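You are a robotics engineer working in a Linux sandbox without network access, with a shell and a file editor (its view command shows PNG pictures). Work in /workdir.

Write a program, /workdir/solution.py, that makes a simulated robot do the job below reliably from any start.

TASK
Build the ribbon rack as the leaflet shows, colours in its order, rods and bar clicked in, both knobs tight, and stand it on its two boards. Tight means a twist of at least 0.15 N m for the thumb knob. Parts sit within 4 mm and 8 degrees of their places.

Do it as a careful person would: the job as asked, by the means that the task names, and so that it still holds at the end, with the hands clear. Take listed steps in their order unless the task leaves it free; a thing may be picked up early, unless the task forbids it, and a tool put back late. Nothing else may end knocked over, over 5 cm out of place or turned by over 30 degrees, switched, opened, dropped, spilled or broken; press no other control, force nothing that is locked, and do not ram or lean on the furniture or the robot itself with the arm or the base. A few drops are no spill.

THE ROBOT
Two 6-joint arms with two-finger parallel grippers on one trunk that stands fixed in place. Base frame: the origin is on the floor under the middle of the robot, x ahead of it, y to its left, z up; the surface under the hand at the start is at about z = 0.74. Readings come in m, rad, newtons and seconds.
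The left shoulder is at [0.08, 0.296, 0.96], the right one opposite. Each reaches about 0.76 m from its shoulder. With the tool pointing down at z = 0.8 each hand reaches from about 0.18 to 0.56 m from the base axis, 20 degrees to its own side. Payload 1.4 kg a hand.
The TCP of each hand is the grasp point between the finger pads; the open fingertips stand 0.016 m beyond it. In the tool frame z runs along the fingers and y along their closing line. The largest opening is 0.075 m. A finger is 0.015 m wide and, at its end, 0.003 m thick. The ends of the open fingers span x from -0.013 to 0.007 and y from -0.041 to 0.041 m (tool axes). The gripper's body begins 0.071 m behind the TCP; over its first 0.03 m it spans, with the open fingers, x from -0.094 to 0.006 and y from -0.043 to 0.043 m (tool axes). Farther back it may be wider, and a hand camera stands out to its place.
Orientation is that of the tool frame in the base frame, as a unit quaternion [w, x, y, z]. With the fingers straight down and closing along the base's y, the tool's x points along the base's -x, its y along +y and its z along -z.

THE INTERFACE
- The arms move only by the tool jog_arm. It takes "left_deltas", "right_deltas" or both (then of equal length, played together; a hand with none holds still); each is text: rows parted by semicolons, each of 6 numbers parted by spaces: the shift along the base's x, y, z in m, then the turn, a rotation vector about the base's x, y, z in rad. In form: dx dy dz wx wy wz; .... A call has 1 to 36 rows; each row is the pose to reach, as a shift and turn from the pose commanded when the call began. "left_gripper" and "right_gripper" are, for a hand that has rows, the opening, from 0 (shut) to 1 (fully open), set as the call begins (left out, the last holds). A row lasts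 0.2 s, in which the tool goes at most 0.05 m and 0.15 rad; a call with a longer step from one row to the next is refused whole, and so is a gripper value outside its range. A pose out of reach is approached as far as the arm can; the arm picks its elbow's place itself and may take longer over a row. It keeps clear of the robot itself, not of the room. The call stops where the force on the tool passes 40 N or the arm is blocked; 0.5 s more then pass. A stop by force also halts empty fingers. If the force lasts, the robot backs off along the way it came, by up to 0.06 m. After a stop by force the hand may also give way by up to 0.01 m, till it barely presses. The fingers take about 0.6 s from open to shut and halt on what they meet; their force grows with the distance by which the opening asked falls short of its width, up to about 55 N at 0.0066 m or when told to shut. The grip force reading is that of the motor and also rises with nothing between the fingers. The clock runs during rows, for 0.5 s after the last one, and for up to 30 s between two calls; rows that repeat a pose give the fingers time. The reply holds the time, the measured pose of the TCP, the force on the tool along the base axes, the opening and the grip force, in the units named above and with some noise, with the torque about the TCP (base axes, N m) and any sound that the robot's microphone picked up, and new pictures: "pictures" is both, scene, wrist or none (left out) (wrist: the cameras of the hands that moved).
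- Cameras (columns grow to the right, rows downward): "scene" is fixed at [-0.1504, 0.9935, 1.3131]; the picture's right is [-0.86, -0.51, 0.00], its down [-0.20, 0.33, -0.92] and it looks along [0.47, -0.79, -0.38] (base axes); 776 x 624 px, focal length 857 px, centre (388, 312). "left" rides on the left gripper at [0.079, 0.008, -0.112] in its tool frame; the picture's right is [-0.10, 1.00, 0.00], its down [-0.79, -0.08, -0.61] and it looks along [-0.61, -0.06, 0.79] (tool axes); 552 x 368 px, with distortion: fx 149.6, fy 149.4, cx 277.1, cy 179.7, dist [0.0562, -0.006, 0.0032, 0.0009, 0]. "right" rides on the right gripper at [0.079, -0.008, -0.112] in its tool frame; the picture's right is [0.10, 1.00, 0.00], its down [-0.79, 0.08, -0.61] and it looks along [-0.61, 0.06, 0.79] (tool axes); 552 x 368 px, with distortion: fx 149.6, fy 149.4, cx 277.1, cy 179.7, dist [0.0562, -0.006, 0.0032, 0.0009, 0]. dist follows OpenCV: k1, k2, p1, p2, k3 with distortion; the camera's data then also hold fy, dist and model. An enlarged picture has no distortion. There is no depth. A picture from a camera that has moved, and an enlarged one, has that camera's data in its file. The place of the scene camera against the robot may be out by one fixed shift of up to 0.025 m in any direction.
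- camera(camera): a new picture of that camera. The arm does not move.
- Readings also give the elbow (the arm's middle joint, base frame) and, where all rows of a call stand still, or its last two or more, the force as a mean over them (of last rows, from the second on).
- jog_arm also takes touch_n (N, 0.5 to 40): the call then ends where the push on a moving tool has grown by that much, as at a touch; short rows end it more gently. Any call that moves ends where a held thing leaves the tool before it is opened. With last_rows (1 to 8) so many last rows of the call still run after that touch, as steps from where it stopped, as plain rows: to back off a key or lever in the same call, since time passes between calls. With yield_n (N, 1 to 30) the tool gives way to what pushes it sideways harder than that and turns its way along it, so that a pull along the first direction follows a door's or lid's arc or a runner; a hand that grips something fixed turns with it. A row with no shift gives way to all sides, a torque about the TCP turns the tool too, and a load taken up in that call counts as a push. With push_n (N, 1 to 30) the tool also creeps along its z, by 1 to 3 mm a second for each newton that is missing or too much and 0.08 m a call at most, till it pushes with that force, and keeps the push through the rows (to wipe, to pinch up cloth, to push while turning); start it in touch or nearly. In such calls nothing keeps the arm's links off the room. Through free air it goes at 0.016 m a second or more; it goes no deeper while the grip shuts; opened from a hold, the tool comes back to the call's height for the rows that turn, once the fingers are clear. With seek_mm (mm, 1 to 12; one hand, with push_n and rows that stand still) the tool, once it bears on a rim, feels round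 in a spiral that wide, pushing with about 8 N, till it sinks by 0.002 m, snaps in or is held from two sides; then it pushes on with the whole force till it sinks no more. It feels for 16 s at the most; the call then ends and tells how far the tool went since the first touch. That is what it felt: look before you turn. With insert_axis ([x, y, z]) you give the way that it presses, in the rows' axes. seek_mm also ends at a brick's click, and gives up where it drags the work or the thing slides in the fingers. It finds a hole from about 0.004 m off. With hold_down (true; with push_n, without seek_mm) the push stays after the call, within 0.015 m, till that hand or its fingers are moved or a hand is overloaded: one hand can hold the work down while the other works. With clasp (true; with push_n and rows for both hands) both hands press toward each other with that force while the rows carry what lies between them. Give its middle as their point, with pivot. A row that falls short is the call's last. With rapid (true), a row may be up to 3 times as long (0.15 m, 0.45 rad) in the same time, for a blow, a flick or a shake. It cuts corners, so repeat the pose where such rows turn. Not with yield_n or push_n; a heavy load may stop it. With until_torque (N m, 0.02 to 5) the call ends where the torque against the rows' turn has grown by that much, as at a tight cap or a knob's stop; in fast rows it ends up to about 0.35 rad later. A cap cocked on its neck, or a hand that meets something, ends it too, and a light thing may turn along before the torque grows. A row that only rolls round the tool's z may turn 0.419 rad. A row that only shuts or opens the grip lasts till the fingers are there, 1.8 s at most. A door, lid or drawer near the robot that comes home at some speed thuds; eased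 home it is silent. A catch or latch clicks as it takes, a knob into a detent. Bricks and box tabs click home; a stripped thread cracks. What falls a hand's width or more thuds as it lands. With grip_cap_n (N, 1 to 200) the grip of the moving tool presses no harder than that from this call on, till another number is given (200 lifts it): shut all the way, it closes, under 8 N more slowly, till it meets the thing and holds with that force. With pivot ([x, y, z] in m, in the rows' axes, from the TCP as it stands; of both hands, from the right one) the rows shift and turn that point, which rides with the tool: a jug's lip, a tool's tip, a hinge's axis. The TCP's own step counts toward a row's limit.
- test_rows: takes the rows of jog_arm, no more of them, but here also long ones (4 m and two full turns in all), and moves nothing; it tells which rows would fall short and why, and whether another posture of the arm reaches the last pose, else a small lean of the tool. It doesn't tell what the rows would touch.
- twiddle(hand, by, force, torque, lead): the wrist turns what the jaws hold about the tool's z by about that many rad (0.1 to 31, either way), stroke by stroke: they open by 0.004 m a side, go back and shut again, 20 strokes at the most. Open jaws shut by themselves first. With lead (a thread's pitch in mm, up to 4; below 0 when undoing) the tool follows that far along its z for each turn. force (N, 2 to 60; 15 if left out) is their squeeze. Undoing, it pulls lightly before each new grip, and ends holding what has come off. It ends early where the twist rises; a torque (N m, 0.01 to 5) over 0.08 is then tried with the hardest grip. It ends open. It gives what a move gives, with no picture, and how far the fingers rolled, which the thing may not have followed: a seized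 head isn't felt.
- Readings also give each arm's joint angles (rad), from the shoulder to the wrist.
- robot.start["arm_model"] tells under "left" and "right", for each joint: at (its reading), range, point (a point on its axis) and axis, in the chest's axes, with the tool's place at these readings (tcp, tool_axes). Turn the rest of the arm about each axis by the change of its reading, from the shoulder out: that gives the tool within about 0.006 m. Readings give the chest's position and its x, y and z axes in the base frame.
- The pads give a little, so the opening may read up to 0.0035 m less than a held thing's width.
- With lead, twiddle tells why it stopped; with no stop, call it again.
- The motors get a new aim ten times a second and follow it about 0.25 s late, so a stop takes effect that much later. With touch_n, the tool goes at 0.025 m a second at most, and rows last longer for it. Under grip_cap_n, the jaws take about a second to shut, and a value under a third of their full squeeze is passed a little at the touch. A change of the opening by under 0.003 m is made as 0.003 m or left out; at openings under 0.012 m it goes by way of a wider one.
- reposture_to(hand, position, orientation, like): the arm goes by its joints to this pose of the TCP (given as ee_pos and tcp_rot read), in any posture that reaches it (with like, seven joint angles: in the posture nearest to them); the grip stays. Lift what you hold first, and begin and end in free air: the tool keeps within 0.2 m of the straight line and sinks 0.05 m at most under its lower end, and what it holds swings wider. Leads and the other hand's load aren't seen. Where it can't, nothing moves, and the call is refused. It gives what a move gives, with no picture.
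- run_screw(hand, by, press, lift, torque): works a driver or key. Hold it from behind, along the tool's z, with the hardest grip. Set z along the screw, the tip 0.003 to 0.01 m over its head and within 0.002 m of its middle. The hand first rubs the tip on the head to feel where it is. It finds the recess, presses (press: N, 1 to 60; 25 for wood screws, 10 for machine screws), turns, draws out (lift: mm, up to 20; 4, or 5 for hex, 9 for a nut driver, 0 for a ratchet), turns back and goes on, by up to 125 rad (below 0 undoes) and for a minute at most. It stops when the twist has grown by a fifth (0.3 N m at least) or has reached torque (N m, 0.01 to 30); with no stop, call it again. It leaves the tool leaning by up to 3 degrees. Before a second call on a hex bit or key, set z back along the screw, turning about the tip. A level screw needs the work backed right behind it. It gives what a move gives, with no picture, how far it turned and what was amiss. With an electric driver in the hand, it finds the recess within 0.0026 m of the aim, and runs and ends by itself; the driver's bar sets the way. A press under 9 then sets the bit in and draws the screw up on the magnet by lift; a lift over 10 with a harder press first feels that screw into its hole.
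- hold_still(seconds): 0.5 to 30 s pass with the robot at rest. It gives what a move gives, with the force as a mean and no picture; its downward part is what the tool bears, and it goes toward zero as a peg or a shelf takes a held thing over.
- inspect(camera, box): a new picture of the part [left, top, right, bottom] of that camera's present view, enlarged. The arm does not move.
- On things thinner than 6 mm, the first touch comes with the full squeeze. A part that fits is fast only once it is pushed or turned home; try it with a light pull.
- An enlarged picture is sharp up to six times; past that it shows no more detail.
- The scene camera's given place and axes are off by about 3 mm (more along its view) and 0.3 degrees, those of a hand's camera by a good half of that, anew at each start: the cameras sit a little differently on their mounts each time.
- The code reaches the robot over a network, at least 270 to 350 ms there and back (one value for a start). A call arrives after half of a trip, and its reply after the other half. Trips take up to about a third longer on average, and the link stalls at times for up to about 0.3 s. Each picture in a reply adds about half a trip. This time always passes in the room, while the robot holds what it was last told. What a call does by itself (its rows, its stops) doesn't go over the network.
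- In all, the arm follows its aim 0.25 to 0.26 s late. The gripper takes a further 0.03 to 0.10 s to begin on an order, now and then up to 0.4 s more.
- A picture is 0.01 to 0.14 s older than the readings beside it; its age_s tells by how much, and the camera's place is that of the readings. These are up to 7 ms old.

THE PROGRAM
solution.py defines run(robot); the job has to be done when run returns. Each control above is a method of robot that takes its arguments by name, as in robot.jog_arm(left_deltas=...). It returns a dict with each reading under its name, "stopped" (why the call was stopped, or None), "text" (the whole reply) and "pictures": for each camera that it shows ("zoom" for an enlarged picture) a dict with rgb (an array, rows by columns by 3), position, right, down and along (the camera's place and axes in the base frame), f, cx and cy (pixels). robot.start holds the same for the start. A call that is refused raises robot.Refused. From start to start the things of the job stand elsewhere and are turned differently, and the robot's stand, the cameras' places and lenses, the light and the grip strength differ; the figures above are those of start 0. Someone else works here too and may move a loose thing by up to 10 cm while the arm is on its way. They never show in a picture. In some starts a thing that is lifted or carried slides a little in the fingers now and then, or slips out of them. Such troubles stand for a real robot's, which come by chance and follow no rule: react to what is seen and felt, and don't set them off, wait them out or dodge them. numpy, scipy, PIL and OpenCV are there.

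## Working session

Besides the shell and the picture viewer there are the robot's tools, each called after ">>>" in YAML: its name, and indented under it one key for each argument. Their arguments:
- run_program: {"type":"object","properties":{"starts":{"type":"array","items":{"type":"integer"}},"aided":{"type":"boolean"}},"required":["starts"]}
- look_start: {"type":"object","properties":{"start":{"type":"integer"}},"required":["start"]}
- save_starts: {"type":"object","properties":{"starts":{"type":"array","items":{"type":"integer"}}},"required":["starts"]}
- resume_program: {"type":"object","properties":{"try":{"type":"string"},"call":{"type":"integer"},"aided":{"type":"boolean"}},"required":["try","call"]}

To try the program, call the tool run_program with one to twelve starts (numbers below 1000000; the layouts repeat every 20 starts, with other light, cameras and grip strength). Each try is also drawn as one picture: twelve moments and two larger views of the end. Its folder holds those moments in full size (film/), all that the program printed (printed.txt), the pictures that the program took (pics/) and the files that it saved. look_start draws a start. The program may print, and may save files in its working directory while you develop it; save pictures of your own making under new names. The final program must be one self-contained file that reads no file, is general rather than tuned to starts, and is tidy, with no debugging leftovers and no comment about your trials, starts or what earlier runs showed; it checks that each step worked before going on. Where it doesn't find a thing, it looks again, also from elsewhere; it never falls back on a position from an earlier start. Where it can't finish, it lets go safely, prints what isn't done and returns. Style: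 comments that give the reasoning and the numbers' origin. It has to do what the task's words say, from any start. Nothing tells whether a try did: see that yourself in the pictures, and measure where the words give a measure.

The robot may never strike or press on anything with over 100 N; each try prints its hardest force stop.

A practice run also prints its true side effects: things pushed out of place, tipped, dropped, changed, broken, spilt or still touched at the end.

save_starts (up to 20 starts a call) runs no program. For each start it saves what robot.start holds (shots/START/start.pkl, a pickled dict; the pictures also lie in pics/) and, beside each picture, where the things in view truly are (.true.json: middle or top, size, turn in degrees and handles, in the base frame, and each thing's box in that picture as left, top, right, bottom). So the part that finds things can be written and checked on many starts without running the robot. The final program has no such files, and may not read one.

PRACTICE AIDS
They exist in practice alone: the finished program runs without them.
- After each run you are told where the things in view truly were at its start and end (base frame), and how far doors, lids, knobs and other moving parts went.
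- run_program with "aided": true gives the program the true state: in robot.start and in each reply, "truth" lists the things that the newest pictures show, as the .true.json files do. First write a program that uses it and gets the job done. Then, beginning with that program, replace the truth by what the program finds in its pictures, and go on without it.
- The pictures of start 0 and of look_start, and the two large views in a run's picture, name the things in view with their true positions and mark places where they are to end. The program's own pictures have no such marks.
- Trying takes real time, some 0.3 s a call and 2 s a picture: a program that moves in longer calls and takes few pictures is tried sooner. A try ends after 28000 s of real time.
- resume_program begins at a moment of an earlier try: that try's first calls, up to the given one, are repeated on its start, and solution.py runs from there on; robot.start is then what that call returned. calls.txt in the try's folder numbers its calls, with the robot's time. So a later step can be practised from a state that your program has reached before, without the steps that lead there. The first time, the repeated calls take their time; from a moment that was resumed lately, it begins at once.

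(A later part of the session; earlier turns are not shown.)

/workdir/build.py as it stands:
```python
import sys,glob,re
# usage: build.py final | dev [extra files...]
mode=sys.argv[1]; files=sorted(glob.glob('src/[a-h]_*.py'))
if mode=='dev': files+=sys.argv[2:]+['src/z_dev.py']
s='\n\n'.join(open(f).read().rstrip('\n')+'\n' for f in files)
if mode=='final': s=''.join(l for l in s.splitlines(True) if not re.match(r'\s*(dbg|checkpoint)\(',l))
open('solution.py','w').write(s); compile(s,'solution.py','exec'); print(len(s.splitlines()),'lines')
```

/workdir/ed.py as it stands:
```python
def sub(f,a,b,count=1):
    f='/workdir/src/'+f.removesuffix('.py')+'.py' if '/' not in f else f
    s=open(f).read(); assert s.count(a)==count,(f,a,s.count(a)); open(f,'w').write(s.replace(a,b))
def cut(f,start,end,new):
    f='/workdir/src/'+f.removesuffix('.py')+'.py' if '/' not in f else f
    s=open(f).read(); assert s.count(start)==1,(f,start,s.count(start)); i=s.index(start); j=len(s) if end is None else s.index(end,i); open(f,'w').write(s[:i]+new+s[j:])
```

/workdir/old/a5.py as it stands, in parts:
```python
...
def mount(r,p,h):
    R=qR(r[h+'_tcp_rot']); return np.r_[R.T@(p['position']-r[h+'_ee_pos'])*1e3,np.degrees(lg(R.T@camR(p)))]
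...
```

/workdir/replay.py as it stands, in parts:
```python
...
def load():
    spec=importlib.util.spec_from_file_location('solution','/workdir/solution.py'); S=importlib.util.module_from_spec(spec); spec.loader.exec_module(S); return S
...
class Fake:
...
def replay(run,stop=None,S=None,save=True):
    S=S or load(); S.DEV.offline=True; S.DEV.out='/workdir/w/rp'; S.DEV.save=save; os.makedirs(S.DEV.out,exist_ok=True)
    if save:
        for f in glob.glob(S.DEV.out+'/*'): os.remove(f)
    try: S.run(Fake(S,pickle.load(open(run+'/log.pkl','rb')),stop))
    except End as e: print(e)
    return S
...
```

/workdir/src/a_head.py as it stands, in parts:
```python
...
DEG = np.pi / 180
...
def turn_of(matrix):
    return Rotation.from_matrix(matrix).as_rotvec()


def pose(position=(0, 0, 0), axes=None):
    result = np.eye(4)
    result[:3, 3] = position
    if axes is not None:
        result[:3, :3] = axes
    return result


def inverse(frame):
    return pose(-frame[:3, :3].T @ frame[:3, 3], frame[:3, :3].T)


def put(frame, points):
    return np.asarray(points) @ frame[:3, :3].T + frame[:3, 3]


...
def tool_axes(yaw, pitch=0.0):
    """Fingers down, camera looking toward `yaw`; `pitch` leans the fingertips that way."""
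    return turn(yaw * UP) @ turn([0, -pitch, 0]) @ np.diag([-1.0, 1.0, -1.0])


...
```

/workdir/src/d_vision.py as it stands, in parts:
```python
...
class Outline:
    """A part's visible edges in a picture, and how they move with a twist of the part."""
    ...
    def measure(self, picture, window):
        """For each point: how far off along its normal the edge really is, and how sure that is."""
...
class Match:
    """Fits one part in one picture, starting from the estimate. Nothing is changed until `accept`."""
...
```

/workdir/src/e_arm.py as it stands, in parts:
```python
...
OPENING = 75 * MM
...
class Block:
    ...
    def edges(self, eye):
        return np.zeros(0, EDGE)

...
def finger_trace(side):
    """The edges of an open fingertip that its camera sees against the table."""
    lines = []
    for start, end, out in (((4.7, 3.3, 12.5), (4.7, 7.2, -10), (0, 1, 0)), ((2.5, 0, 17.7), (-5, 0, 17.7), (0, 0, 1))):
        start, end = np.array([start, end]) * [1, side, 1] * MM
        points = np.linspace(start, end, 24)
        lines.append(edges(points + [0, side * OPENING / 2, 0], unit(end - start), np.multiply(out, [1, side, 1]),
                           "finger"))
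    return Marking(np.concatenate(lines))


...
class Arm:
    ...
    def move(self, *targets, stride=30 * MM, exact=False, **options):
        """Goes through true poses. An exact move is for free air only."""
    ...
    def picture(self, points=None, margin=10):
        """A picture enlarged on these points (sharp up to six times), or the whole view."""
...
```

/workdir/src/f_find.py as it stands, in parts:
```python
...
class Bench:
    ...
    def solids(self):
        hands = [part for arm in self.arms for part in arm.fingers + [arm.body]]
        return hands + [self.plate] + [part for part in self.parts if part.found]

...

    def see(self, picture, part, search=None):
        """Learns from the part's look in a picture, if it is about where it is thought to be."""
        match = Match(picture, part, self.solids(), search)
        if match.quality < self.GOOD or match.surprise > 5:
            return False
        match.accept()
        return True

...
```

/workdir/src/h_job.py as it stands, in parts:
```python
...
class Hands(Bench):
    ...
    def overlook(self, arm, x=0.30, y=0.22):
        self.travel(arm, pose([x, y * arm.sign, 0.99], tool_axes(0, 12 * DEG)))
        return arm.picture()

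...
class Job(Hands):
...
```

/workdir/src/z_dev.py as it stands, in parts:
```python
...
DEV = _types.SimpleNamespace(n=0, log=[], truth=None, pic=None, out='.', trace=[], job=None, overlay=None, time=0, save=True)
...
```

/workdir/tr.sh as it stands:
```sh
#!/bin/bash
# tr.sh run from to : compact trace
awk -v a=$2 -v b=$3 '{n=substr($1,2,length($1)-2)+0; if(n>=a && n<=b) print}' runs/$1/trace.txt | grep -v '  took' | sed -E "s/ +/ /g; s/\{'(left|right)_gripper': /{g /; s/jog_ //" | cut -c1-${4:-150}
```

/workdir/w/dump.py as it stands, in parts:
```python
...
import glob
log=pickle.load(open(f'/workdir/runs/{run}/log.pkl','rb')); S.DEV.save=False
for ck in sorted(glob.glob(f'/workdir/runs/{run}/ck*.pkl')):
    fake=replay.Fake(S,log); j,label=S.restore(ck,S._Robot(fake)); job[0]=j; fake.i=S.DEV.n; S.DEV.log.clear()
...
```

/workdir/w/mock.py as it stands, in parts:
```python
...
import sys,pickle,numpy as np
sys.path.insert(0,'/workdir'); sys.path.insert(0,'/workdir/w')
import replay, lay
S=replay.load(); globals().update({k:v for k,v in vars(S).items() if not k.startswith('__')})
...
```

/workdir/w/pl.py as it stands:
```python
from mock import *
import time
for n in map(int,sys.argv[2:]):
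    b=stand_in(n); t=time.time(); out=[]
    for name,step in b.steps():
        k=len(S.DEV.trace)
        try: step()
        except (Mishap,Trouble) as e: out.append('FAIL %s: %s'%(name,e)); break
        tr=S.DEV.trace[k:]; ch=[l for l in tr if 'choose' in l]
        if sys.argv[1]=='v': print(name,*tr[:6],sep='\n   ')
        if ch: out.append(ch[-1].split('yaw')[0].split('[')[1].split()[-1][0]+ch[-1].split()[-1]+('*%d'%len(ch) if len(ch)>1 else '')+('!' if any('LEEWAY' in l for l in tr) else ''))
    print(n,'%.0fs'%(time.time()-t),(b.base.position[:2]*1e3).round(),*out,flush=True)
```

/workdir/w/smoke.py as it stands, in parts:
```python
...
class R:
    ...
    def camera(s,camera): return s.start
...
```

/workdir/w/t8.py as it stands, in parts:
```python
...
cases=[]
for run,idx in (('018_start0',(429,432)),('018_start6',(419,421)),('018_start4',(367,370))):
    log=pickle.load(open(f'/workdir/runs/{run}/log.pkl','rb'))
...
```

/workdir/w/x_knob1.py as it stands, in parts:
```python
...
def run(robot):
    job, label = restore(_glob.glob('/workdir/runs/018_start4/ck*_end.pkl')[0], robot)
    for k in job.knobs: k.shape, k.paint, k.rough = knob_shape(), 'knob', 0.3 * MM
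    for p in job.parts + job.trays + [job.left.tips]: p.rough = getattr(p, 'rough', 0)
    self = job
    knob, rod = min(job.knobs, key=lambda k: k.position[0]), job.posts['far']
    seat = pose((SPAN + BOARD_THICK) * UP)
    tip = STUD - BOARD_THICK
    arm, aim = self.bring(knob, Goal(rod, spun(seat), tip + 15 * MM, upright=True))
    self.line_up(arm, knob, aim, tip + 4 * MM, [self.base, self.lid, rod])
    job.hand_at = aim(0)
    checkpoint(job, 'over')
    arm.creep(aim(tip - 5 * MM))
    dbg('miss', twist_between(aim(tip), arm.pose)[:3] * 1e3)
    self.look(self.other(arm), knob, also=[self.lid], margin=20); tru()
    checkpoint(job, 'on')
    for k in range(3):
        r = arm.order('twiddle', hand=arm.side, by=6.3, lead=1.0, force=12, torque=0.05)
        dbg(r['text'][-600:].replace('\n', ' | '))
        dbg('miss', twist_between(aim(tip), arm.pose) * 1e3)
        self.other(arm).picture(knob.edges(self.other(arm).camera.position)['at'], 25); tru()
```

```bash
cd /workdir && cat > w/e2.py <<'E'
import sys; sys.path.insert(0,'/workdir')
from ed import *
sub('f_find','''    def see(self, picture, part, search=None):''','''    def see(self, picture, part):''')
sub('f_find','''match = Match(picture, part, self.solids(), search)''','''match = Match(picture, part, [] if part.kind == "hand" else self.solids())''')
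E
python w/e2.py; python build.py dev; cd w; cat ../replay.py; cat > tips.py <<'E'
from mock import *
import glob
S.DEV.save=False
for run in ('023_start18','023_start2','023_start5','023_start9','018_start0','018_start4','018_start6'):
    log=pickle.load(open(f'/workdir/runs/{run}/log.pkl','rb'))
    fake=replay.Fake(S,log); b=Job(fake)
    end=pickle.load(open(sorted(glob.glob(f'/workdir/runs/{run}/ck*.pkl'))[-1],'rb'))[0]
    for arm,e in zip(b.arms,end.arms):
        arm.move(pose([0.30, 0.22 * arm.sign, 0.99], tool_axes(0, 12 * DEG)), opening=OPENING)
        ok=b.see(arm.picture(arm.tips.edges(arm.camera.position)["at"]), arm.tips)
        f=lambda a:((inverse(a.mount)@a.camera.local)[:3,3]*1e3, np.degrees(turn_of((inverse(a.mount)@a.camera.local)[:3,:3])), np.sqrt(np.diag(a.belief.cov)[a.camera.slot][:3])*1e3)
        print(run,arm.side,ok,'tips',*f(arm),'| end',*f(e))
E
python tips.py
```

```text
1864 lines
import sys,pickle,os,glob,importlib.util
def load():
    spec=importlib.util.spec_from_file_location('solution','/workdir/solution.py'); S=importlib.util.module_from_spec(spec); spec.loader.exec_module(S); return S
class End(BaseException): pass
class Fake:
    class Refused(Exception): pass
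    def __init__(s,S,log,stop=None): s.S=S; s.log=log; s.i=0; s.start=S._unpack(log[0][2]); s.stop=stop or len(log)-1
    def __getattr__(s,name):
        def call(**kw):
            s.i+=1
            if s.i>s.stop: raise End('end of log')
            if s.log[s.i][0]!=name: raise End('diverged at %d: %s vs %s'%(s.i,name,s.log[s.i][0]))
            r=s.log[s.i][2]
            if isinstance(r,str): raise s.Refused(r)
            return s.S._unpack(r)
        return call
def replay(run,stop=None,S=None,save=True):
    S=S or load(); S.DEV.offline=True; S.DEV.out='/workdir/w/rp'; S.DEV.save=save; os.makedirs(S.DEV.out,exist_ok=True)
    if save:
        for f in glob.glob(S.DEV.out+'/*'): os.remove(f)
    try: S.run(Fake(S,pickle.load(open(run+'/log.pkl','rb')),stop))
    except End as e: print(e)
    return S
if __name__=='__main__': replay(sys.argv[1],int(sys.argv[2]) if len(sys.argv)>2 else None)
023_start18 left True tips [0.84 0.61 2.01] [ 0.13  0.   -0.03] [0.41 0.36 0.2 ] | end [0.25 0.88 0.89] [ 0.15  0.14 -0.27] [0.38 0.32 0.41]
023_start18 right True tips [-0.7   0.48  4.56] [ 0.16 -0.09 -0.07] [0.41 0.34 0.19] | end [-1.    0.05  0.89] [-0.   -0.2  -0.02] [0.68 1.11 0.87]
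023_start2 left True tips [-1.56 -1.14  2.97] [ 0.13 -0.1   0.04] [0.41 0.35 0.19] | end [-1.44 -2.03 -0.2 ] [ 0.03  0.01 -0.07] [0.57 0.67 0.63]
023_start2 right True tips [ 0.36  0.76 -0.36] [ 0.19 -0.06 -0.07] [0.42 0.36 0.2 ] | end [-0.17 -0.28 -2.87] [0.17 0.1  0.01] [0.53 0.86 0.75]
023_start5 left True tips [ 0.21 -0.31  6.06] [0.18 0.06 0.18] [0.41 0.35 0.19] | end [-0.19 -0.46  1.6 ] [-0.07  0.18  0.11] [0.54 0.83 0.83]
023_start5 right True tips [-0.99  0.4   2.45] [ 0.18 -0.07 -0.1 ] [0.41 0.35 0.19] | end [-1.03 -0.41 -1.06] [ 0.02 -0.05 -0.02] [0.55 0.79 0.78]
023_start9 left True tips [-1.24  1.58  5.54] [ 0.11  0.02 -0.04] [0.41 0.34 0.19] | end [-1.46  0.58  2.9 ] [-0.04 -0.02 -0.01] [0.46 0.45 0.46]
023_start9 right True tips [0.44 1.19 5.51] [ 0.17 -0.   -0.09] [0.4  0.34 0.19] | end [0.22 2.32 1.29] [ 0.23  0.02 -0.03] [0.53 0.87 0.76]
018_start0 left True tips [0.86 0.28 6.21] [ 0.27 -0.03  0.05] [0.4  0.34 0.19] | end [0.55 0.44 1.84] [ 0.02 -0.06 -0.03] [0.49 0.73 0.8 ]
018_start0 right True tips [-0.33  1.22  1.83] [ 0.09  0.07 -0.06] [0.42 0.36 0.2 ] | end [-0.32 -0.11 -1.37] [-0.03 -0.01  0.04] [0.67 1.19 0.84]
018_start4 left True tips [-0.08 -2.62  4.49] [ 0.36 -0.06  0.1 ] [0.41 0.35 0.19] | end [-0.02 -0.28 -0.85] [ 0.08 -0.04  0.13] [0.63 1.23 1.  ]
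018_start4 right True tips [-1.09  0.96  1.41] [ 0.21 -0.09 -0.01] [0.42 0.36 0.2 ] | end [-0.49  0.04 -1.64] [0.08 0.01 0.03] [0.67 1.15 0.83]
018_start6 left True tips [ 0.6  -1.66  4.3 ] [ 0.3   0.01 -0.08] [0.41 0.35 0.19] | end [ 0.62 -2.3   0.89] [ 0.12 -0.09 -0.01] [0.5  0.63 0.69]
018_start6 right True tips [0.27 0.1  4.3 ] [ 0.19 -0.02 -0.16] [0.41 0.35 0.19] | end [ 0.38 -0.29  1.34] [ 0.14 -0.04  0.07] [0.67 1.08 0.85]
```

```bash
cd /workdir && cat > w/e2.py <<'E'
import sys; sys.path.insert(0,'/workdir')
from ed import *
sub('e_arm','(((4.7, 3.3, 12.5), (4.7, 7.2, -10), (0, 1, 0)), ((2.5, 0, 17.7), (-5, 0, 17.7), (0, 0, 1)))','(((6.6, 3.3, 9.8), (6.6, 7.2, -13), (0, 1, 0)), ((4.4, 0, 15), (-3, 0, 15), (0, 0, 1)))')
E
python w/e2.py; python build.py dev; cd w; python tips.py
```

```text
1864 lines
023_start18 left True tips [ 0.64  0.95 -1.25] [ 0.19  0.01 -0.03] [0.42 0.36 0.19] | end [0.25 0.88 0.89] [ 0.15  0.14 -0.27] [0.38 0.32 0.41]
023_start18 right True tips [-0.53  0.84  1.3 ] [ 0.24 -0.09 -0.07] [0.41 0.34 0.19] | end [-1.    0.05  0.89] [-0.   -0.2  -0.02] [0.68 1.11 0.87]
023_start2 left True tips [-1.78 -0.82 -0.29] [ 0.19 -0.09  0.04] [0.41 0.35 0.19] | end [-1.44 -2.03 -0.2 ] [ 0.03  0.01 -0.07] [0.57 0.67 0.63]
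023_start2 right True tips [ 0.61  1.09 -3.62] [ 0.26 -0.08 -0.07] [0.42 0.37 0.2 ] | end [-0.17 -0.28 -2.87] [0.17 0.1  0.01] [0.53 0.86 0.75]
023_start5 left True tips [0.06 0.04 2.8 ] [0.26 0.05 0.18] [0.41 0.35 0.19] | end [-0.19 -0.46  1.6 ] [-0.07  0.18  0.11] [0.54 0.83 0.83]
023_start5 right True tips [-0.82  0.81 -0.81] [ 0.27 -0.07 -0.1 ] [0.41 0.35 0.19] | end [-1.03 -0.41 -1.06] [ 0.02 -0.05 -0.02] [0.55 0.79 0.78]
023_start9 left True tips [-1.4   1.96  2.28] [ 0.2   0.01 -0.04] [0.4  0.34 0.19] | end [-1.46  0.58  2.9 ] [-0.04 -0.02 -0.01] [0.46 0.45 0.46]
023_start9 right True tips [0.61 1.56 2.26] [ 0.26  0.   -0.09] [0.41 0.35 0.19] | end [0.22 2.32 1.29] [ 0.23  0.02 -0.03] [0.53 0.87 0.76]
018_start0 left True tips [0.67 0.64 2.95] [ 0.35 -0.03  0.05] [0.4  0.34 0.19] | end [0.55 0.44 1.84] [ 0.02 -0.06 -0.03] [0.49 0.73 0.8 ]
018_start0 right True tips [-0.1   1.6  -1.44] [ 0.17  0.05 -0.06] [0.42 0.36 0.2 ] | end [-0.32 -0.11 -1.37] [-0.03 -0.01  0.04] [0.67 1.19 0.84]
018_start4 left True tips [-0.24 -2.25  1.22] [ 0.44 -0.07  0.1 ] [0.41 0.35 0.19] | end [-0.02 -0.28 -0.85] [ 0.08 -0.04  0.13] [0.63 1.23 1.  ]
018_start4 right True tips [-0.95  1.28 -1.84] [ 0.27 -0.07 -0.01] [0.42 0.36 0.2 ] | end [-0.49  0.04 -1.64] [0.08 0.01 0.03] [0.67 1.15 0.83]
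018_start6 left True tips [ 0.42 -1.31  1.04] [ 0.37  0.01 -0.08] [0.41 0.35 0.19] | end [ 0.62 -2.3   0.89] [ 0.12 -0.09 -0.01] [0.5  0.63 0.69]
018_start6 right True tips [0.44 0.45 1.04] [ 0.27 -0.02 -0.16] [0.41 0.35 0.19] | end [ 0.38 -0.29  1.34] [ 0.14 -0.04  0.07] [0.67 1.08 0.85]
```

```bash
cd /workdir/w && cat > tips2.py <<'E'
from mock import *
import glob
S.DEV.save=False
out=[]
for run in ('023_start18','023_start2','023_start5','023_start9','018_start0','018_start4','018_start6'):
    log=pickle.load(open(f'/workdir/runs/{run}/log.pkl','rb'))
    fake=replay.Fake(S,log); b=Job(fake)
    end=pickle.load(open(sorted(glob.glob(f'/workdir/runs/{run}/ck*.pkl'))[-1],'rb'))[0]
    for arm,e in zip(b.arms,end.arms):
        arm.move(pose([0.30, 0.22 * arm.sign, 0.99], tool_axes(0, 12 * DEG)), opening=OPENING)
        pic=arm.picture(arm.tips.edges(arm.camera.position)["at"])
        arm.camera.local=arm.mount@inverse(e.mount)@e.camera.local
        o=Outline(pic,arm.tips,[]); off,sure=o.measure(pic,8)
        loc=put(inverse(arm.pose),o.points['at'])*1e3; outv=o.points['out']@arm.pose[:3,:3]
        per=np.einsum('ni,ni->n',o.slopes[:,:3],o.points['out'])*1e-3
        d=off/per; side=np.abs(outv[:,1])>.5; row=[]
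        for sgn in (1,-1):
            k=side&(loc[:,1]*sgn>0)&(sure>.3); p=np.polyfit(loc[k,2],d[k],1); row+=[np.polyval(p,9.8),np.polyval(p,-13)]
        k=~side&(sure>.3); row.append(np.median(d[k]) if k.any() else np.nan); out.append(row); print(run,arm.side,np.array(row),k.sum(),(~side).sum())
print(np.nanmean(out,0),np.nanstd(out,0))
E
python tips2.py
```

```text
023_start18 left [-0.89 -0.74 -1.04 -0.83  1.76] 18 18
023_start18 right [-0.61 -0.38  0.97  1.09  1.72] 18 18
023_start2 left [ 1.13  1.27 -0.26 -0.02  2.26] 19 19
023_start2 right [0.17 0.35 0.77 1.05 1.93] 17 17
023_start5 left [ 0.25  0.47 -0.02  0.18 -1.17] 20 20
023_start5 right [0.31 0.47 0.61 0.87 0.55] 19 19
023_start9 left [0.2  0.39 0.46 0.69 0.74] 18 18
023_start9 right [-0.69 -0.65 -0.03  0.12 -0.69] 17 17
018_start0 left [-0.29 -0.06  0.06  0.25 -1.13] 18 18
018_start0 right [0.37 0.64 1.2  1.4  1.86] 17 17
018_start4 left [-0.87 -0.96 -1.84 -1.67 -4.3 ] 11 17
018_start4 right [ 1.17  1.33 -0.19  0.05 -1.19] 18 18
018_start6 left [0.11 0.37 0.31 0.65 0.04] 17 18
018_start6 right [-0.05  0.07  0.33  0.54  0.46] 18 18
[0.02 0.18 0.1  0.31 0.2 ] [0.63 0.67 0.76 0.78 1.73]
```

```bash
cd /workdir && cat > w/e2.py <<'E'
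import sys; sys.path.insert(0,'/workdir')
from ed import *
sub('e_arm','(((6.6, 3.3, 9.8), (6.6, 7.2, -13), (0, 1, 0)), ((4.4, 0, 15), (-3, 0, 15), (0, 0, 1)))','(((6.6, 3.35, 9.8), (6.6, 7.45, -13), (0, 1, 0)), ((4.4, 0, 15.2), (-3, 0, 15.2), (0, 0, 1)))')
E
python w/e2.py; python build.py dev; cd w; python tips.py | cut -c1-90; python pl.py q 1 3 18; cd ..; cat > w/x_full.py <<'E'
_run0 = run
def run(robot):
    init = Job.__init__
    def keep(s, r): init(s, r); DEV.job = s
    Job.__init__ = keep
    _run0(robot)
    job = DEV.job
    for arm in job.arms: job.overlook(arm)
E
python build.py dev w/x_full.py
```

```text
1864 lines
023_start18 left True tips [ 0.79  0.12 -1.17] [-0.05 -0.05 -0.02] [0.42 0.36 0.2 ] | end 
023_start18 right True tips [-0.55 -0.01  1.38] [-0.03 -0.08 -0.07] [0.41 0.34 0.19] | end
023_start2 left True tips [-1.74 -1.64 -0.21] [-0.05 -0.1   0.04] [0.41 0.35 0.19] | end [
023_start2 right True tips [ 0.51  0.27 -3.55] [ 0.02 -0.05 -0.07] [0.43 0.37 0.2 ] | end 
023_start5 left True tips [ 0.08 -0.77  2.87] [0.01 0.04 0.18] [0.41 0.34 0.19] | end [-0.
023_start5 right True tips [-0.85 -0.04 -0.73] [ 0.01 -0.06 -0.1 ] [0.42 0.35 0.19] | end 
023_start9 left True tips [-1.38  1.13  2.35] [-0.06  0.   -0.03] [0.41 0.34 0.19] | end [
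023_start9 right True tips [0.6  0.69 2.32] [-0.02  0.   -0.1 ] [0.4  0.34 0.19] | end [0.
018_start0 left True tips [ 0.71 -0.24  3.03] [ 0.07 -0.04  0.05] [0.4  0.34 0.19] | end [
018_start0 right True tips [-0.16  0.76 -1.35] [-0.08  0.07 -0.06] [0.42 0.35 0.2 ] | end 
018_start4 left True tips [-0.21 -3.09  1.31] [ 0.19 -0.08  0.1 ] [0.41 0.35 0.19] | end [
018_start4 right True tips [-0.98  0.48 -1.77] [ 0.04 -0.06 -0.01] [0.42 0.36 0.2 ] | end 
018_start6 left True tips [ 0.49 -2.16  1.12] [ 0.11 -0.02 -0.08] [0.41 0.35 0.19] | end [
018_start6 right True tips [ 0.37 -0.44  1.13] [-0.01  0.01 -0.17] [0.41 0.35 0.19] | end 
1 21s [320.  15.] r-10*6 r22 r32 r32 l18 r18 l28 l18 l18 r18 l18 l8 r10 r12 r12
3 20s [320.  97.] r-0*6 r22 r32 r32 l18 l18 l18 l18 l18 l18 l28 l8 r0 r12 r12
18 18s [320.  70.] l38 r22 r32 r32 l18 l18 l18 l18 l18 l18 l28 l18 r10 r12 r12
1874 lines
```

>>> run_program:
  starts: [1,3,7,8,18,5]
  aided: true

```text
start 1: the program ran to its end; ended at 207 s after 102 calls; force stops 0; side effects: none; picture: runs/024_start1/film.png
truly, at the start (base frame, m): rack end board middle [0.475, -0.083, 0.747], turned 115.0 degrees; closing board middle [0.375, -0.253, 0.751], turned -92.0 degrees; ribbon roll middle [0.366, 0.083, 0.753], turned -90.0 degrees; ribbon roll middle [0.53, 0.167, 0.755], turned -90.0 degrees; ribbon roll middle [0.284, 0.167, 0.756], turned -90.0 degrees; ribbon roll middle [0.448, 0.083, 0.757], turned -90.0 degrees; ribbon roll middle [0.366, 0.167, 0.757], turned -90.0 degrees; ribbon roll middle [0.284, 0.083, 0.756], turned -90.0 degrees; ribbon roll middle [0.448, 0.167, 0.755], turned -90.0 degrees; ribbon roll middle [0.53, 0.083, 0.753], turned -90.0 degrees; reel rod middle [0.52, -0.295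, 0.81], turned -92.0 degrees; thumb knob middle [0.501, -0.438, 0.747], turned -62.0 degrees; reel rod middle [0.518, -0.35, 0.81], turned -92.0 degrees; thumb knob middle [0.464, -0.338, 0.751], turned 87.0 degrees; guide bar middle [0.522, -0.24, 0.804], turned -92.0 degrees; rod tray middle [0.408, -0.291, 0.749], turned -92.0 degrees
truly, at the end (base frame, m): rack end board middle [0.314, -0.026, 0.747], turned -90.0 degrees; closing board middle [0.375, -0.253, 0.751], turned -92.0 degrees; ribbon roll middle [0.366, 0.083, 0.753], turned -90.0 degrees; ribbon roll middle [0.53, 0.167, 0.755], turned -90.0 degrees; ribbon roll middle [0.284, 0.167, 0.756], turned -90.0 degrees; ribbon roll middle [0.448, 0.083, 0.757], turned -90.0 degrees; ribbon roll middle [0.366, 0.167, 0.757], turned -90.0 degrees; ribbon roll middle [0.284, 0.083, 0.756], turned -90.0 degrees; ribbon roll middle [0.448, 0.167, 0.755], turned -90.0 degrees; ribbon roll middle [0.53, 0.083, 0.753], turned -90.0 degrees; reel rod middle [0.52, -0.295, 0.81], turned -92.0 degrees; thumb knob middle [0.501, -0.438, 0.747], turned -62.0 degrees; reel rod middle [0.518, -0.35, 0.81], turned -92.0 degrees; thumb knob middle [0.464, -0.338, 0.751], turned 87.0 degrees; guide bar middle [0.522, -0.24, 0.804], turned -92.0 degrees; rod tray middle [0.408, -0.291, 0.749], turned -92.0 degrees
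Giving up, as the guide bar cannot be reached. Not done: clicking the guide bar into the bar hole; clicking the rod into the middle hole; clicking the rod into the far hole; putting on the purple roll; putting on the red roll; putting on the blue roll; putting on the orange roll; putting on the pink roll; putting on the yellow roll; putting on the black roll; putting on the green roll; putting on the closing board; putting a knob on the far rod; tightening the far knob; putting a knob on the middle rod; tightening the middle knob; standing the rack up.
calls 102 pics 61 cpu 25

start 3: the program ran to its end; ended at 1754 s after 688 calls; force stops 0; side effects: none; picture: runs/024_start3/film.png
truly, at the start (base frame, m): rack end board middle [0.451, 0.091, 0.747], turned 31.0 degrees; closing board middle [0.361, -0.098, 0.751], turned -90.0 degrees; ribbon roll middle [0.361, 0.251, 0.753], turned -87.0 degrees; ribbon roll middle [0.52, 0.344, 0.755], turned -87.0 degrees; ribbon roll middle [0.274, 0.33, 0.756], turned -87.0 degrees; ribbon roll middle [0.443, 0.255, 0.757], turned -87.0 degrees; ribbon roll middle [0.356, 0.335, 0.757], turned -87.0 degrees; ribbon roll middle [0.279, 0.246, 0.756], turned -87.0 degrees; ribbon roll middle [0.438, 0.339, 0.755], turned -87.0 degrees; ribbon roll middle [0.524, 0.26, 0.753], turned -87.0 degrees; reel rod middle [0.506, -0.135, 0.81], turned -90.0 degrees; thumb knob middle [0.331, -0.195, 0.751], turned 126.0 degrees; reel rod middle [0.506, -0.19, 0.81], turned -90.0 degrees; thumb knob middle [0.457, -0.189, 0.751], turned -172.0 degrees; guide bar middle [0.507, -0.08, 0.804], turned -90.0 degrees; reel tray middle [0.399, 0.295, 0.745], turned -87.0 degrees
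truly, at the end (base frame, m): rack end board middle [0.318, 0.088, 0.769], turned 19.0 degrees; closing board middle [0.315, -0.018, 0.769], turned 176.0 degrees; ribbon roll middle [0.302, 0.072, 0.771], turned 178.0 degrees; ribbon roll middle [0.301, 0.052, 0.771], turned 178.0 degrees; ribbon roll middle [0.3, 0.029, 0.771], turned 178.0 degrees; ribbon roll middle [0.299, 0.004, 0.771], turned -2.0 degrees; ribbon roll middle [0.367, 0.066, 0.771], turned 178.0 degrees; ribbon roll middle [0.367, 0.041, 0.772], turned -2.0 degrees; ribbon roll middle [0.366, 0.018, 0.772], turned 178.0 degrees; ribbon roll middle [0.365, -0.002, 0.771], turned 178.0 degrees; reel rod middle [0.3, 0.029, 0.772], turned -2.0 degrees; thumb knob middle [0.364, -0.034, 0.772], turned 178.0 degrees; reel rod middle [0.366, 0.027, 0.772], turned -2.0 degrees; thumb knob middle [0.298, -0.032, 0.772], turned 178.0 degrees; guide bar middle [0.248, 0.037, 0.772], turned -2.0 degrees; reel tray middle [0.399, 0.295, 0.745], turned -87.0 degrees
While putting on the green roll: the green roll is not where it was.
The rack is built and stands on its boards.
calls 688 pics 271 cpu 69

start 7: the program ran to its end; ended at 1663 s after 638 calls; force stops 0; side effects: none; picture: runs/024_start7/film.png
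truly, at the start (base frame, m): rack end board middle [0.41, 0.03, 0.747], turned 171.0 degrees; closing board middle [0.335, -0.158, 0.751], turned -93.0 degrees; ribbon roll middle [0.295, 0.19, 0.753], turned -88.0 degrees; ribbon roll middle [0.456, 0.28, 0.755], turned -88.0 degrees; ribbon roll middle [0.21, 0.271, 0.756], turned -88.0 degrees; ribbon roll middle [0.377, 0.193, 0.757], turned -88.0 degrees; ribbon roll middle [0.292, 0.274, 0.757], turned -88.0 degrees; ribbon roll middle [0.213, 0.187, 0.756], turned -88.0 degrees; ribbon roll middle [0.374, 0.277, 0.755], turned -88.0 degrees; ribbon roll middle [0.459, 0.196, 0.753], turned -88.0 degrees; reel rod middle [0.48, -0.202, 0.81], turned -93.0 degrees; thumb knob middle [0.361, -0.332, 0.747], turned -68.0 degrees; reel rod middle [0.477, -0.257, 0.81], turned -93.0 degrees; thumb knob middle [0.297, -0.339, 0.747], turned -79.0 degrees; guide bar middle [0.482, -0.147, 0.804], turned -93.0 degrees; reel tray middle [0.334, 0.233, 0.745], turned -88.0 degrees
truly, at the end (base frame, m): rack end board middle [0.332, 0.067, 0.769], turned 91.0 degrees; closing board middle [0.335, -0.039, 0.769], turned 96.0 degrees; ribbon roll middle [0.317, 0.05, 0.771], turned 4.0 degrees; ribbon roll middle [0.317, 0.03, 0.771], turned -179.0 degrees; ribbon roll middle [0.318, 0.007, 0.771], turned -179.0 degrees; ribbon roll middle [0.319, -0.018, 0.771], turned 180.0 degrees; ribbon roll middle [0.383, 0.048, 0.771], turned -179.0 degrees; ribbon roll middle [0.384, 0.023, 0.771], turned 2.0 degrees; ribbon roll middle [0.384, 0.0, 0.771], turned -180.0 degrees; ribbon roll middle [0.384, -0.02, 0.771], turned -180.0 degrees; reel rod middle [0.384, 0.008, 0.772], turned 2.0 degrees; thumb knob middle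 [0.319, -0.054, 0.771], turned 2.0 degrees; reel rod middle [0.318, 0.007, 0.772], turned 1.0 degrees; thumb knob middle [0.385, -0.053, 0.771], turned 1.0 degrees; guide bar middle [0.266, 0.012, 0.772], turned 1.0 degrees; rod tray middle [0.367, -0.197, 0.749], turned -93.0 degrees
While putting on the yellow roll: the yellow roll is not where it was.
The rack is built and stands on its boards.
calls 638 pics 250 cpu 61

start 8: the program ran to its end; ended at 75 s after 42 calls; force stops 0; side effects: none; picture: runs/024_start8/film.png
truly, at the start (base frame, m): rack end board middle [0.405, 0.016, 0.747], turned -105.0 degrees; closing board middle [0.38, -0.126, 0.751], turned -99.0 degrees; ribbon roll middle [0.351, 0.193, 0.753], turned -94.0 degrees; ribbon roll middle [0.521, 0.264, 0.755], turned -94.0 degrees; ribbon roll middle [0.276, 0.283, 0.756], turned -94.0 degrees; ribbon roll middle [0.433, 0.186, 0.757], turned -94.0 degrees; ribbon roll middle [0.358, 0.276, 0.757], turned -94.0 degrees; ribbon roll middle [0.269, 0.199, 0.756], turned -94.0 degrees; ribbon roll middle [0.439, 0.27, 0.755], turned -94.0 degrees; ribbon roll middle [0.515, 0.18, 0.753], turned -94.0 degrees; reel rod middle [0.518, -0.186, 0.81], turned -99.0 degrees; thumb knob middle [0.406, -0.242, 0.751], turned 146.0 degrees; reel rod middle [0.509, -0.241, 0.81], turned -99.0 degrees; thumb knob middle [0.281, -0.351, 0.747], turned -138.0 degrees; guide bar middle [0.527, -0.132, 0.804], turned -99.0 degrees; reel tray middle [0.395, 0.231, 0.745], turned -94.0 degrees
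truly, at the end (base frame, m): rack end board middle [0.352, 0.022, 0.747], turned -105.0 degrees; closing board middle [0.38, -0.126, 0.751], turned -99.0 degrees; ribbon roll middle [0.351, 0.193, 0.753], turned -94.0 degrees; ribbon roll middle [0.521, 0.264, 0.755], turned -94.0 degrees; ribbon roll middle [0.276, 0.283, 0.756], turned -94.0 degrees; ribbon roll middle [0.433, 0.186, 0.757], turned -94.0 degrees; ribbon roll middle [0.358, 0.276, 0.757], turned -94.0 degrees; ribbon roll middle [0.269, 0.199, 0.756], turned -94.0 degrees; ribbon roll middle [0.439, 0.27, 0.755], turned -94.0 degrees; ribbon roll middle [0.515, 0.18, 0.753], turned -94.0 degrees; reel rod middle [0.518, -0.186, 0.81], turned -99.0 degrees; thumb knob middle [0.406, -0.242, 0.751], turned 146.0 degrees; reel rod middle [0.509, -0.241, 0.81], turned -99.0 degrees; thumb knob middle [0.281, -0.351, 0.747], turned -138.0 degrees; guide bar middle [0.527, -0.132, 0.804], turned -99.0 degrees; reel tray middle [0.395, 0.231, 0.745], turned -94.0 degrees
Giving up, as the teal board cannot be reached. Not done: laying the teal board; clicking the guide bar into the bar hole; clicking the rod into the middle hole; clicking the rod into the far hole; putting on the purple roll; putting on the red roll; putting on the blue roll; putting on the orange roll; putting on the pink roll; putting on the yellow roll; putting on the black roll; putting on the green roll; putting on the closing board; putting a knob on the far rod; tightening the far knob; putting a knob on the middle rod; tightening the middle knob; standing the rack up.
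calls 42 pics 27 cpu 7

start 18: the program ran to its end; ended at 1646 s after 625 calls; force stops 0; side effects: none; picture: runs/024_start18/film.png
truly, at the start (base frame, m): rack end board middle [0.548, -0.035, 0.747], turned -139.0 degrees; closing board middle [0.385, -0.213, 0.751], turned -86.0 degrees; ribbon roll middle [0.407, 0.152, 0.753], turned -84.0 degrees; ribbon roll middle [0.562, 0.252, 0.755], turned -84.0 degrees; ribbon roll middle [0.317, 0.227, 0.756], turned -84.0 degrees; ribbon roll middle [0.489, 0.16, 0.757], turned -84.0 degrees; ribbon roll middle [0.399, 0.235, 0.757], turned -84.0 degrees; ribbon roll middle [0.326, 0.144, 0.756], turned -84.0 degrees; ribbon roll middle [0.48, 0.244, 0.755], turned -84.0 degrees; ribbon roll middle [0.57, 0.168, 0.753], turned -84.0 degrees; reel rod middle [0.533, -0.241, 0.81], turned -86.0 degrees; thumb knob middle [0.396, -0.269, 0.751], turned -94.0 degrees; reel rod middle [0.537, -0.296, 0.81], turned -86.0 degrees; thumb knob middle [0.408, -0.319, 0.751], turned 17.0 degrees; guide bar middle [0.53, -0.186, 0.804], turned -86.0 degrees; reel tray middle [0.444, 0.198, 0.745], turned -84.0 degrees
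truly, at the end (base frame, m): rack end board middle [0.316, 0.06, 0.769], turned 88.0 degrees; closing board middle [0.316, -0.046, 0.769], turned 99.0 degrees; ribbon roll middle [0.3, 0.044, 0.771], turned 179.0 degrees; ribbon roll middle [0.299, 0.024, 0.771], turned 180.0 degrees; ribbon roll middle [0.299, 0.001, 0.771], turned 178.0 degrees; ribbon roll middle [0.3, -0.024, 0.771], turned 179.0 degrees; ribbon roll middle [0.366, 0.04, 0.771], turned 178.0 degrees; ribbon roll middle [0.366, 0.015, 0.771], turned 2.0 degrees; ribbon roll middle [0.366, -0.008, 0.771], turned 179.0 degrees; ribbon roll middle [0.366, -0.028, 0.771], turned 179.0 degrees; reel rod middle [0.3, 0.001, 0.772], turned 0.0 degrees; thumb knob middle [0.365, -0.06, 0.771], turned 0.0 degrees; reel rod middle [0.366, 0.001, 0.772], turned 0.0 degrees; thumb knob middle [0.299, -0.06, 0.771], turned -179.0 degrees; guide bar middle [0.248, 0.007, 0.772], turned 0.0 degrees; rod tray middle [0.421, -0.248, 0.749], turned -86.0 degrees
While clicking the guide bar into the bar hole: the guide bar lies oddly in the fingers.
The rack is built and stands on its boards.
calls 625 pics 247 cpu 60

start 5: the program ran to its end; ended at 1647 s after 642 calls; force stops 0; side effects: none; picture: runs/024_start5/film.png
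truly, at the start (base frame, m): rack end board middle [0.422, -0.087, 0.747], turned -11.0 degrees; closing board middle [0.308, -0.26, 0.751], turned -87.0 degrees; ribbon roll middle [0.298, 0.083, 0.753], turned -93.0 degrees; ribbon roll middle [0.466, 0.159, 0.755], turned -93.0 degrees; ribbon roll middle [0.22, 0.171, 0.756], turned -93.0 degrees; ribbon roll middle [0.379, 0.079, 0.757], turned -93.0 degrees; ribbon roll middle [0.302, 0.167, 0.757], turned -93.0 degrees; ribbon roll middle [0.216, 0.088, 0.756], turned -93.0 degrees; ribbon roll middle [0.384, 0.163, 0.755], turned -93.0 degrees; ribbon roll middle [0.461, 0.075, 0.753], turned -93.0 degrees; reel rod middle [0.456, -0.289, 0.81], turned -87.0 degrees; thumb knob middle [0.5, -0.433, 0.747], turned -170.0 degrees; reel rod middle [0.459, -0.344, 0.81], turned -87.0 degrees; thumb knob middle [0.306, -0.444, 0.747], turned 31.0 degrees; guide bar middle [0.453, -0.234, 0.804], turned -87.0 degrees; reel tray middle [0.341, 0.123, 0.745], turned -93.0 degrees
truly, at the end (base frame, m): rack end board middle [0.325, 0.003, 0.77], turned 6.0 degrees; closing board middle [0.328, -0.103, 0.769], turned 178.0 degrees; ribbon roll middle [0.31, -0.013, 0.772], turned 1.0 degrees; ribbon roll middle [0.31, -0.033, 0.772], turned -179.0 degrees; ribbon roll middle [0.311, -0.057, 0.772], turned -179.0 degrees; ribbon roll middle [0.311, -0.082, 0.772], turned 1.0 degrees; ribbon roll middle [0.376, -0.016, 0.772], turned -179.0 degrees; ribbon roll middle [0.376, -0.041, 0.772], turned 1.0 degrees; ribbon roll middle [0.377, -0.064, 0.772], turned -179.0 degrees; ribbon roll middle [0.377, -0.085, 0.772], turned -179.0 degrees; reel rod middle [0.311, -0.057, 0.773], turned 1.0 degrees; thumb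 knob middle [0.312, -0.117, 0.772], turned 2.0 degrees; thumb knob middle [0.378, -0.116, 0.773], turned -179.0 degrees; guide bar middle [0.258, -0.051, 0.772], turned 1.0 degrees; rod tray middle [0.344, -0.295, 0.749], turned -87.0 degrees; reel tray middle [0.341, 0.123, 0.745], turned -93.0 degrees
While putting on the red roll: the red roll is not where it was.
The rack is built and stands on its boards.
calls 642 pics 250 cpu 66
```

```bash
cd /workdir; ./tr.sh 024_start8 0 50 170 | cut -c1-190 | head -90
```

```text
[0] ===== finding_the_parts t 0 cpu 1
[1] ~ l 5r [ -9.9 -25.7 -29.2] 11.7° {g 1.0} -> [300.9 220.2 989.4] F [-0. -0. -0.] w 75.1 t2 
[2] match fingertips q 1.00 n 60 s 0.4 mm [ 0.6 -0.2 -0.3] deg [ 0. 0. -0.] f 642
[3] ~ r 10r [ 12.4 202.1 34.1] 12.0° {g 1.0} -> [ 298.9 -220.3 990.3] F [ 0. -0. 0.] w 75.1 t5 
[4] match fingertips q 1.00 n 56 s 0.9 mm [-0.6 -0.7 0.8] deg [ 0.1 -0. -0.2] f 642
[6] match teal board q 0.96 n 329 s 1.5 mm [-4.1 4.2 6.5] deg [ 0.9 -3.6 1.2] f 620
[6] match teal board q 0.27 n 319 s 1.5 mm [-4.7 5. 7.7] deg [ 1.4 -3.6 1.2] f 620
[7] match red roll q 0.96 n 168 s 0.8 mm [-1.5 0. -1.3] deg [-0.1 -0.1 0. ] f 903
[8] match orange roll q 0.97 n 117 s 0.8 mm [ 0.1 -2. 0.5] deg [ 0.1 -0.2 -0.1] f 900
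[9] match yellow roll q 0.94 n 208 s 0.3 mm [-2.6 -1.7 -0.1] deg [0. 0. 0.] f 917
[10] match green roll q 0.95 n 143 s 0.3 mm [-9. 2.3 -0.1] deg [ 0. 0. -0.1] f 903
[11] match purple roll q 0.94 n 177 s 0.3 mm [-6.1 -2. -0.1] deg [ 0. 0. -0.] f 908
[12] match blue roll q 0.94 n 212 s 0.3 mm [-1.4 1.1 -0.2] deg [ 0. 0. -0.] f 911
[13] match pink roll q 0.96 n 136 s 0.2 mm [ 0.8 -1.9 -0. ] deg [ 0. -0. -0.1] f 906
[14] match black roll q 0.99 n 110 s 0.3 mm [-4.6 1.4 -0.1] deg [0. 0. 0.] f 903
[16] match teal board q 0.94 n 396 s 1.4 mm [15.4 6.2 -1.9] deg [-0.5 0.1 3.3] f 637
[17] match closing board q 0.99 n 353 s 0.7 mm [0. 0.4 0.1] deg [-0.1 0.2 0.5] f 546
[17] match closing board q 0.33 n 342 s 0.7 mm [0.1 0.4 0. ] deg [-0.2 0.1 0.5] f 546
[18] match rod q 0.94 n 130 s 0.3 mm [ 1.1 -0.3 -0.1] deg [ 0.2 -0.2 -0. ] f 884
[19] match rod q 0.95 n 124 s 0.2 mm [-1.8 -0.7 -0.1] deg [ 0.2 -0.1 -0.1] f 884
[20] match guide bar q 0.22 n 83 s 0.5 mm [-14.1 -7.4 -0. ] deg [-0.4 -0. -0.1] f 899
[21] match guide bar q 0.91 n 117 s 0.2 mm [-0.1 0.1 -0.1] deg [-0. 0.2 -0.1] f 906
[22] match knob q 0.99 n 138 s 0.4 mm [ 0.9 -1.8 -0.7] deg [ 0.1 0.1 -0. ] f 934
[23] match knob q 1.00 n 91 s 0.5 mm [1.1 0.5 1.1] deg [-0. 0.1 0. ] f 903
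[23] ===== laying_the_teal_board t 5 cpu 4
[23] choose teal board 5.51 left [401. 17. 761.] yaw -15 pitch 10
[24] ~ l 30r [ 103.1 -215.2 -191.3] 18.7° {g 0.987} -> [403.3 3.8 800.4] F [ 1. -0. 0.] w 75.1 t26 
[25] match teal board q 0.87 n 320 s 1.2 mm [-2.2 -1.6 -1.9] deg [-0.4 -0.1 0.1] f 319
[26] ~ l 14r [-2.4 -0.7 -2.8] 0.4° -> [401.4 4.2 796. ] F [-0. 0. -0.] w 75.1 t31 
[27] ~ l 14r [ 0.1 -0.8 -29.5] 0.1° {'touch_n': 6} -> [400.6 3.3 765.7] F [ 0. -1. 0.] w 75.1 t35 
[28] match teal board q 0.82 n 352 s 1.4 mm [-1. -0.4 0.4] deg [-0.2 -0. -0. ] f 302
[29] ~ l 1r [0. 0. 0.] 0.0° {g 0.0} -> [400.5 3.6 765.6] F [-0. -0. -1.] w 57.2 t38 
[30] ~ l 7r [-0.6 0.7 24.5] 0.1° -> [397.4 6. 784.6] F [-0. 0. -1.] w 57.2 t40 
[31] match teal board q 0.84 n 313 s 0.7 mm [ 0.1 0.9 -0.2] deg [-0.3 0.1 0.1] f 296
[31] ===== end t 40 cpu 7
[32] ~ l 10r [-56.5 7.2 0.1] 0.9° -> [342. 13.8 786.6] F [-1. -0. -1.] w 57.2 t45 
[33] ~ l 23r [ 0.5 -0.3 -28.1] 0.1° {'touch_n': 4} -> [346.2 9.3 765.7] F [ 0. -1. 0.] w 57.2 t51 
[34] ~ l 4r [ 1.9 -1.5 3. ] 0.7° -> [346.6 9.1 765.9] F [-0. -0. -0.] w 57.2 t53 
[35] ~ l 1r [0. 0. 0.] 0.0° {g 0.933} -> [346.1 9.9 765.6] F [-0. -0. -0.] w 70.2 t54 
[36] ~ l 5r [-0.3 1. 30. ] 0.2° -> [344.6 11.5 792.7] F [ 0. 0. -0.] w 70.2 t56 
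[37] ~ l 24r [-54.8 435.5 178.2] 14.6° {g 1.0} -> [290.5 445.9 975.7] F [-0. 0. 0.] w 75.1 t62 
[38] ~ r 16r [ -17.2 -223. -19.3] 0.6° {g 1.0} -> [ 281.1 -443.1 970. ] F [-0. 1. 0.] w 75.1 t66 
[39] ~ l 16r [ 17.1 -230.4 19.4] 3.4° -> [306.6 214.3 993.1] F [ 1. 1. -0.] w 75.1 t70 
[41] ~ r 16r [ 21.8 221.9 19.9] 0.4° -> [ 304.8 -221.5 991.7] F [-0. -0. -1.] w 75.1 t74 
```

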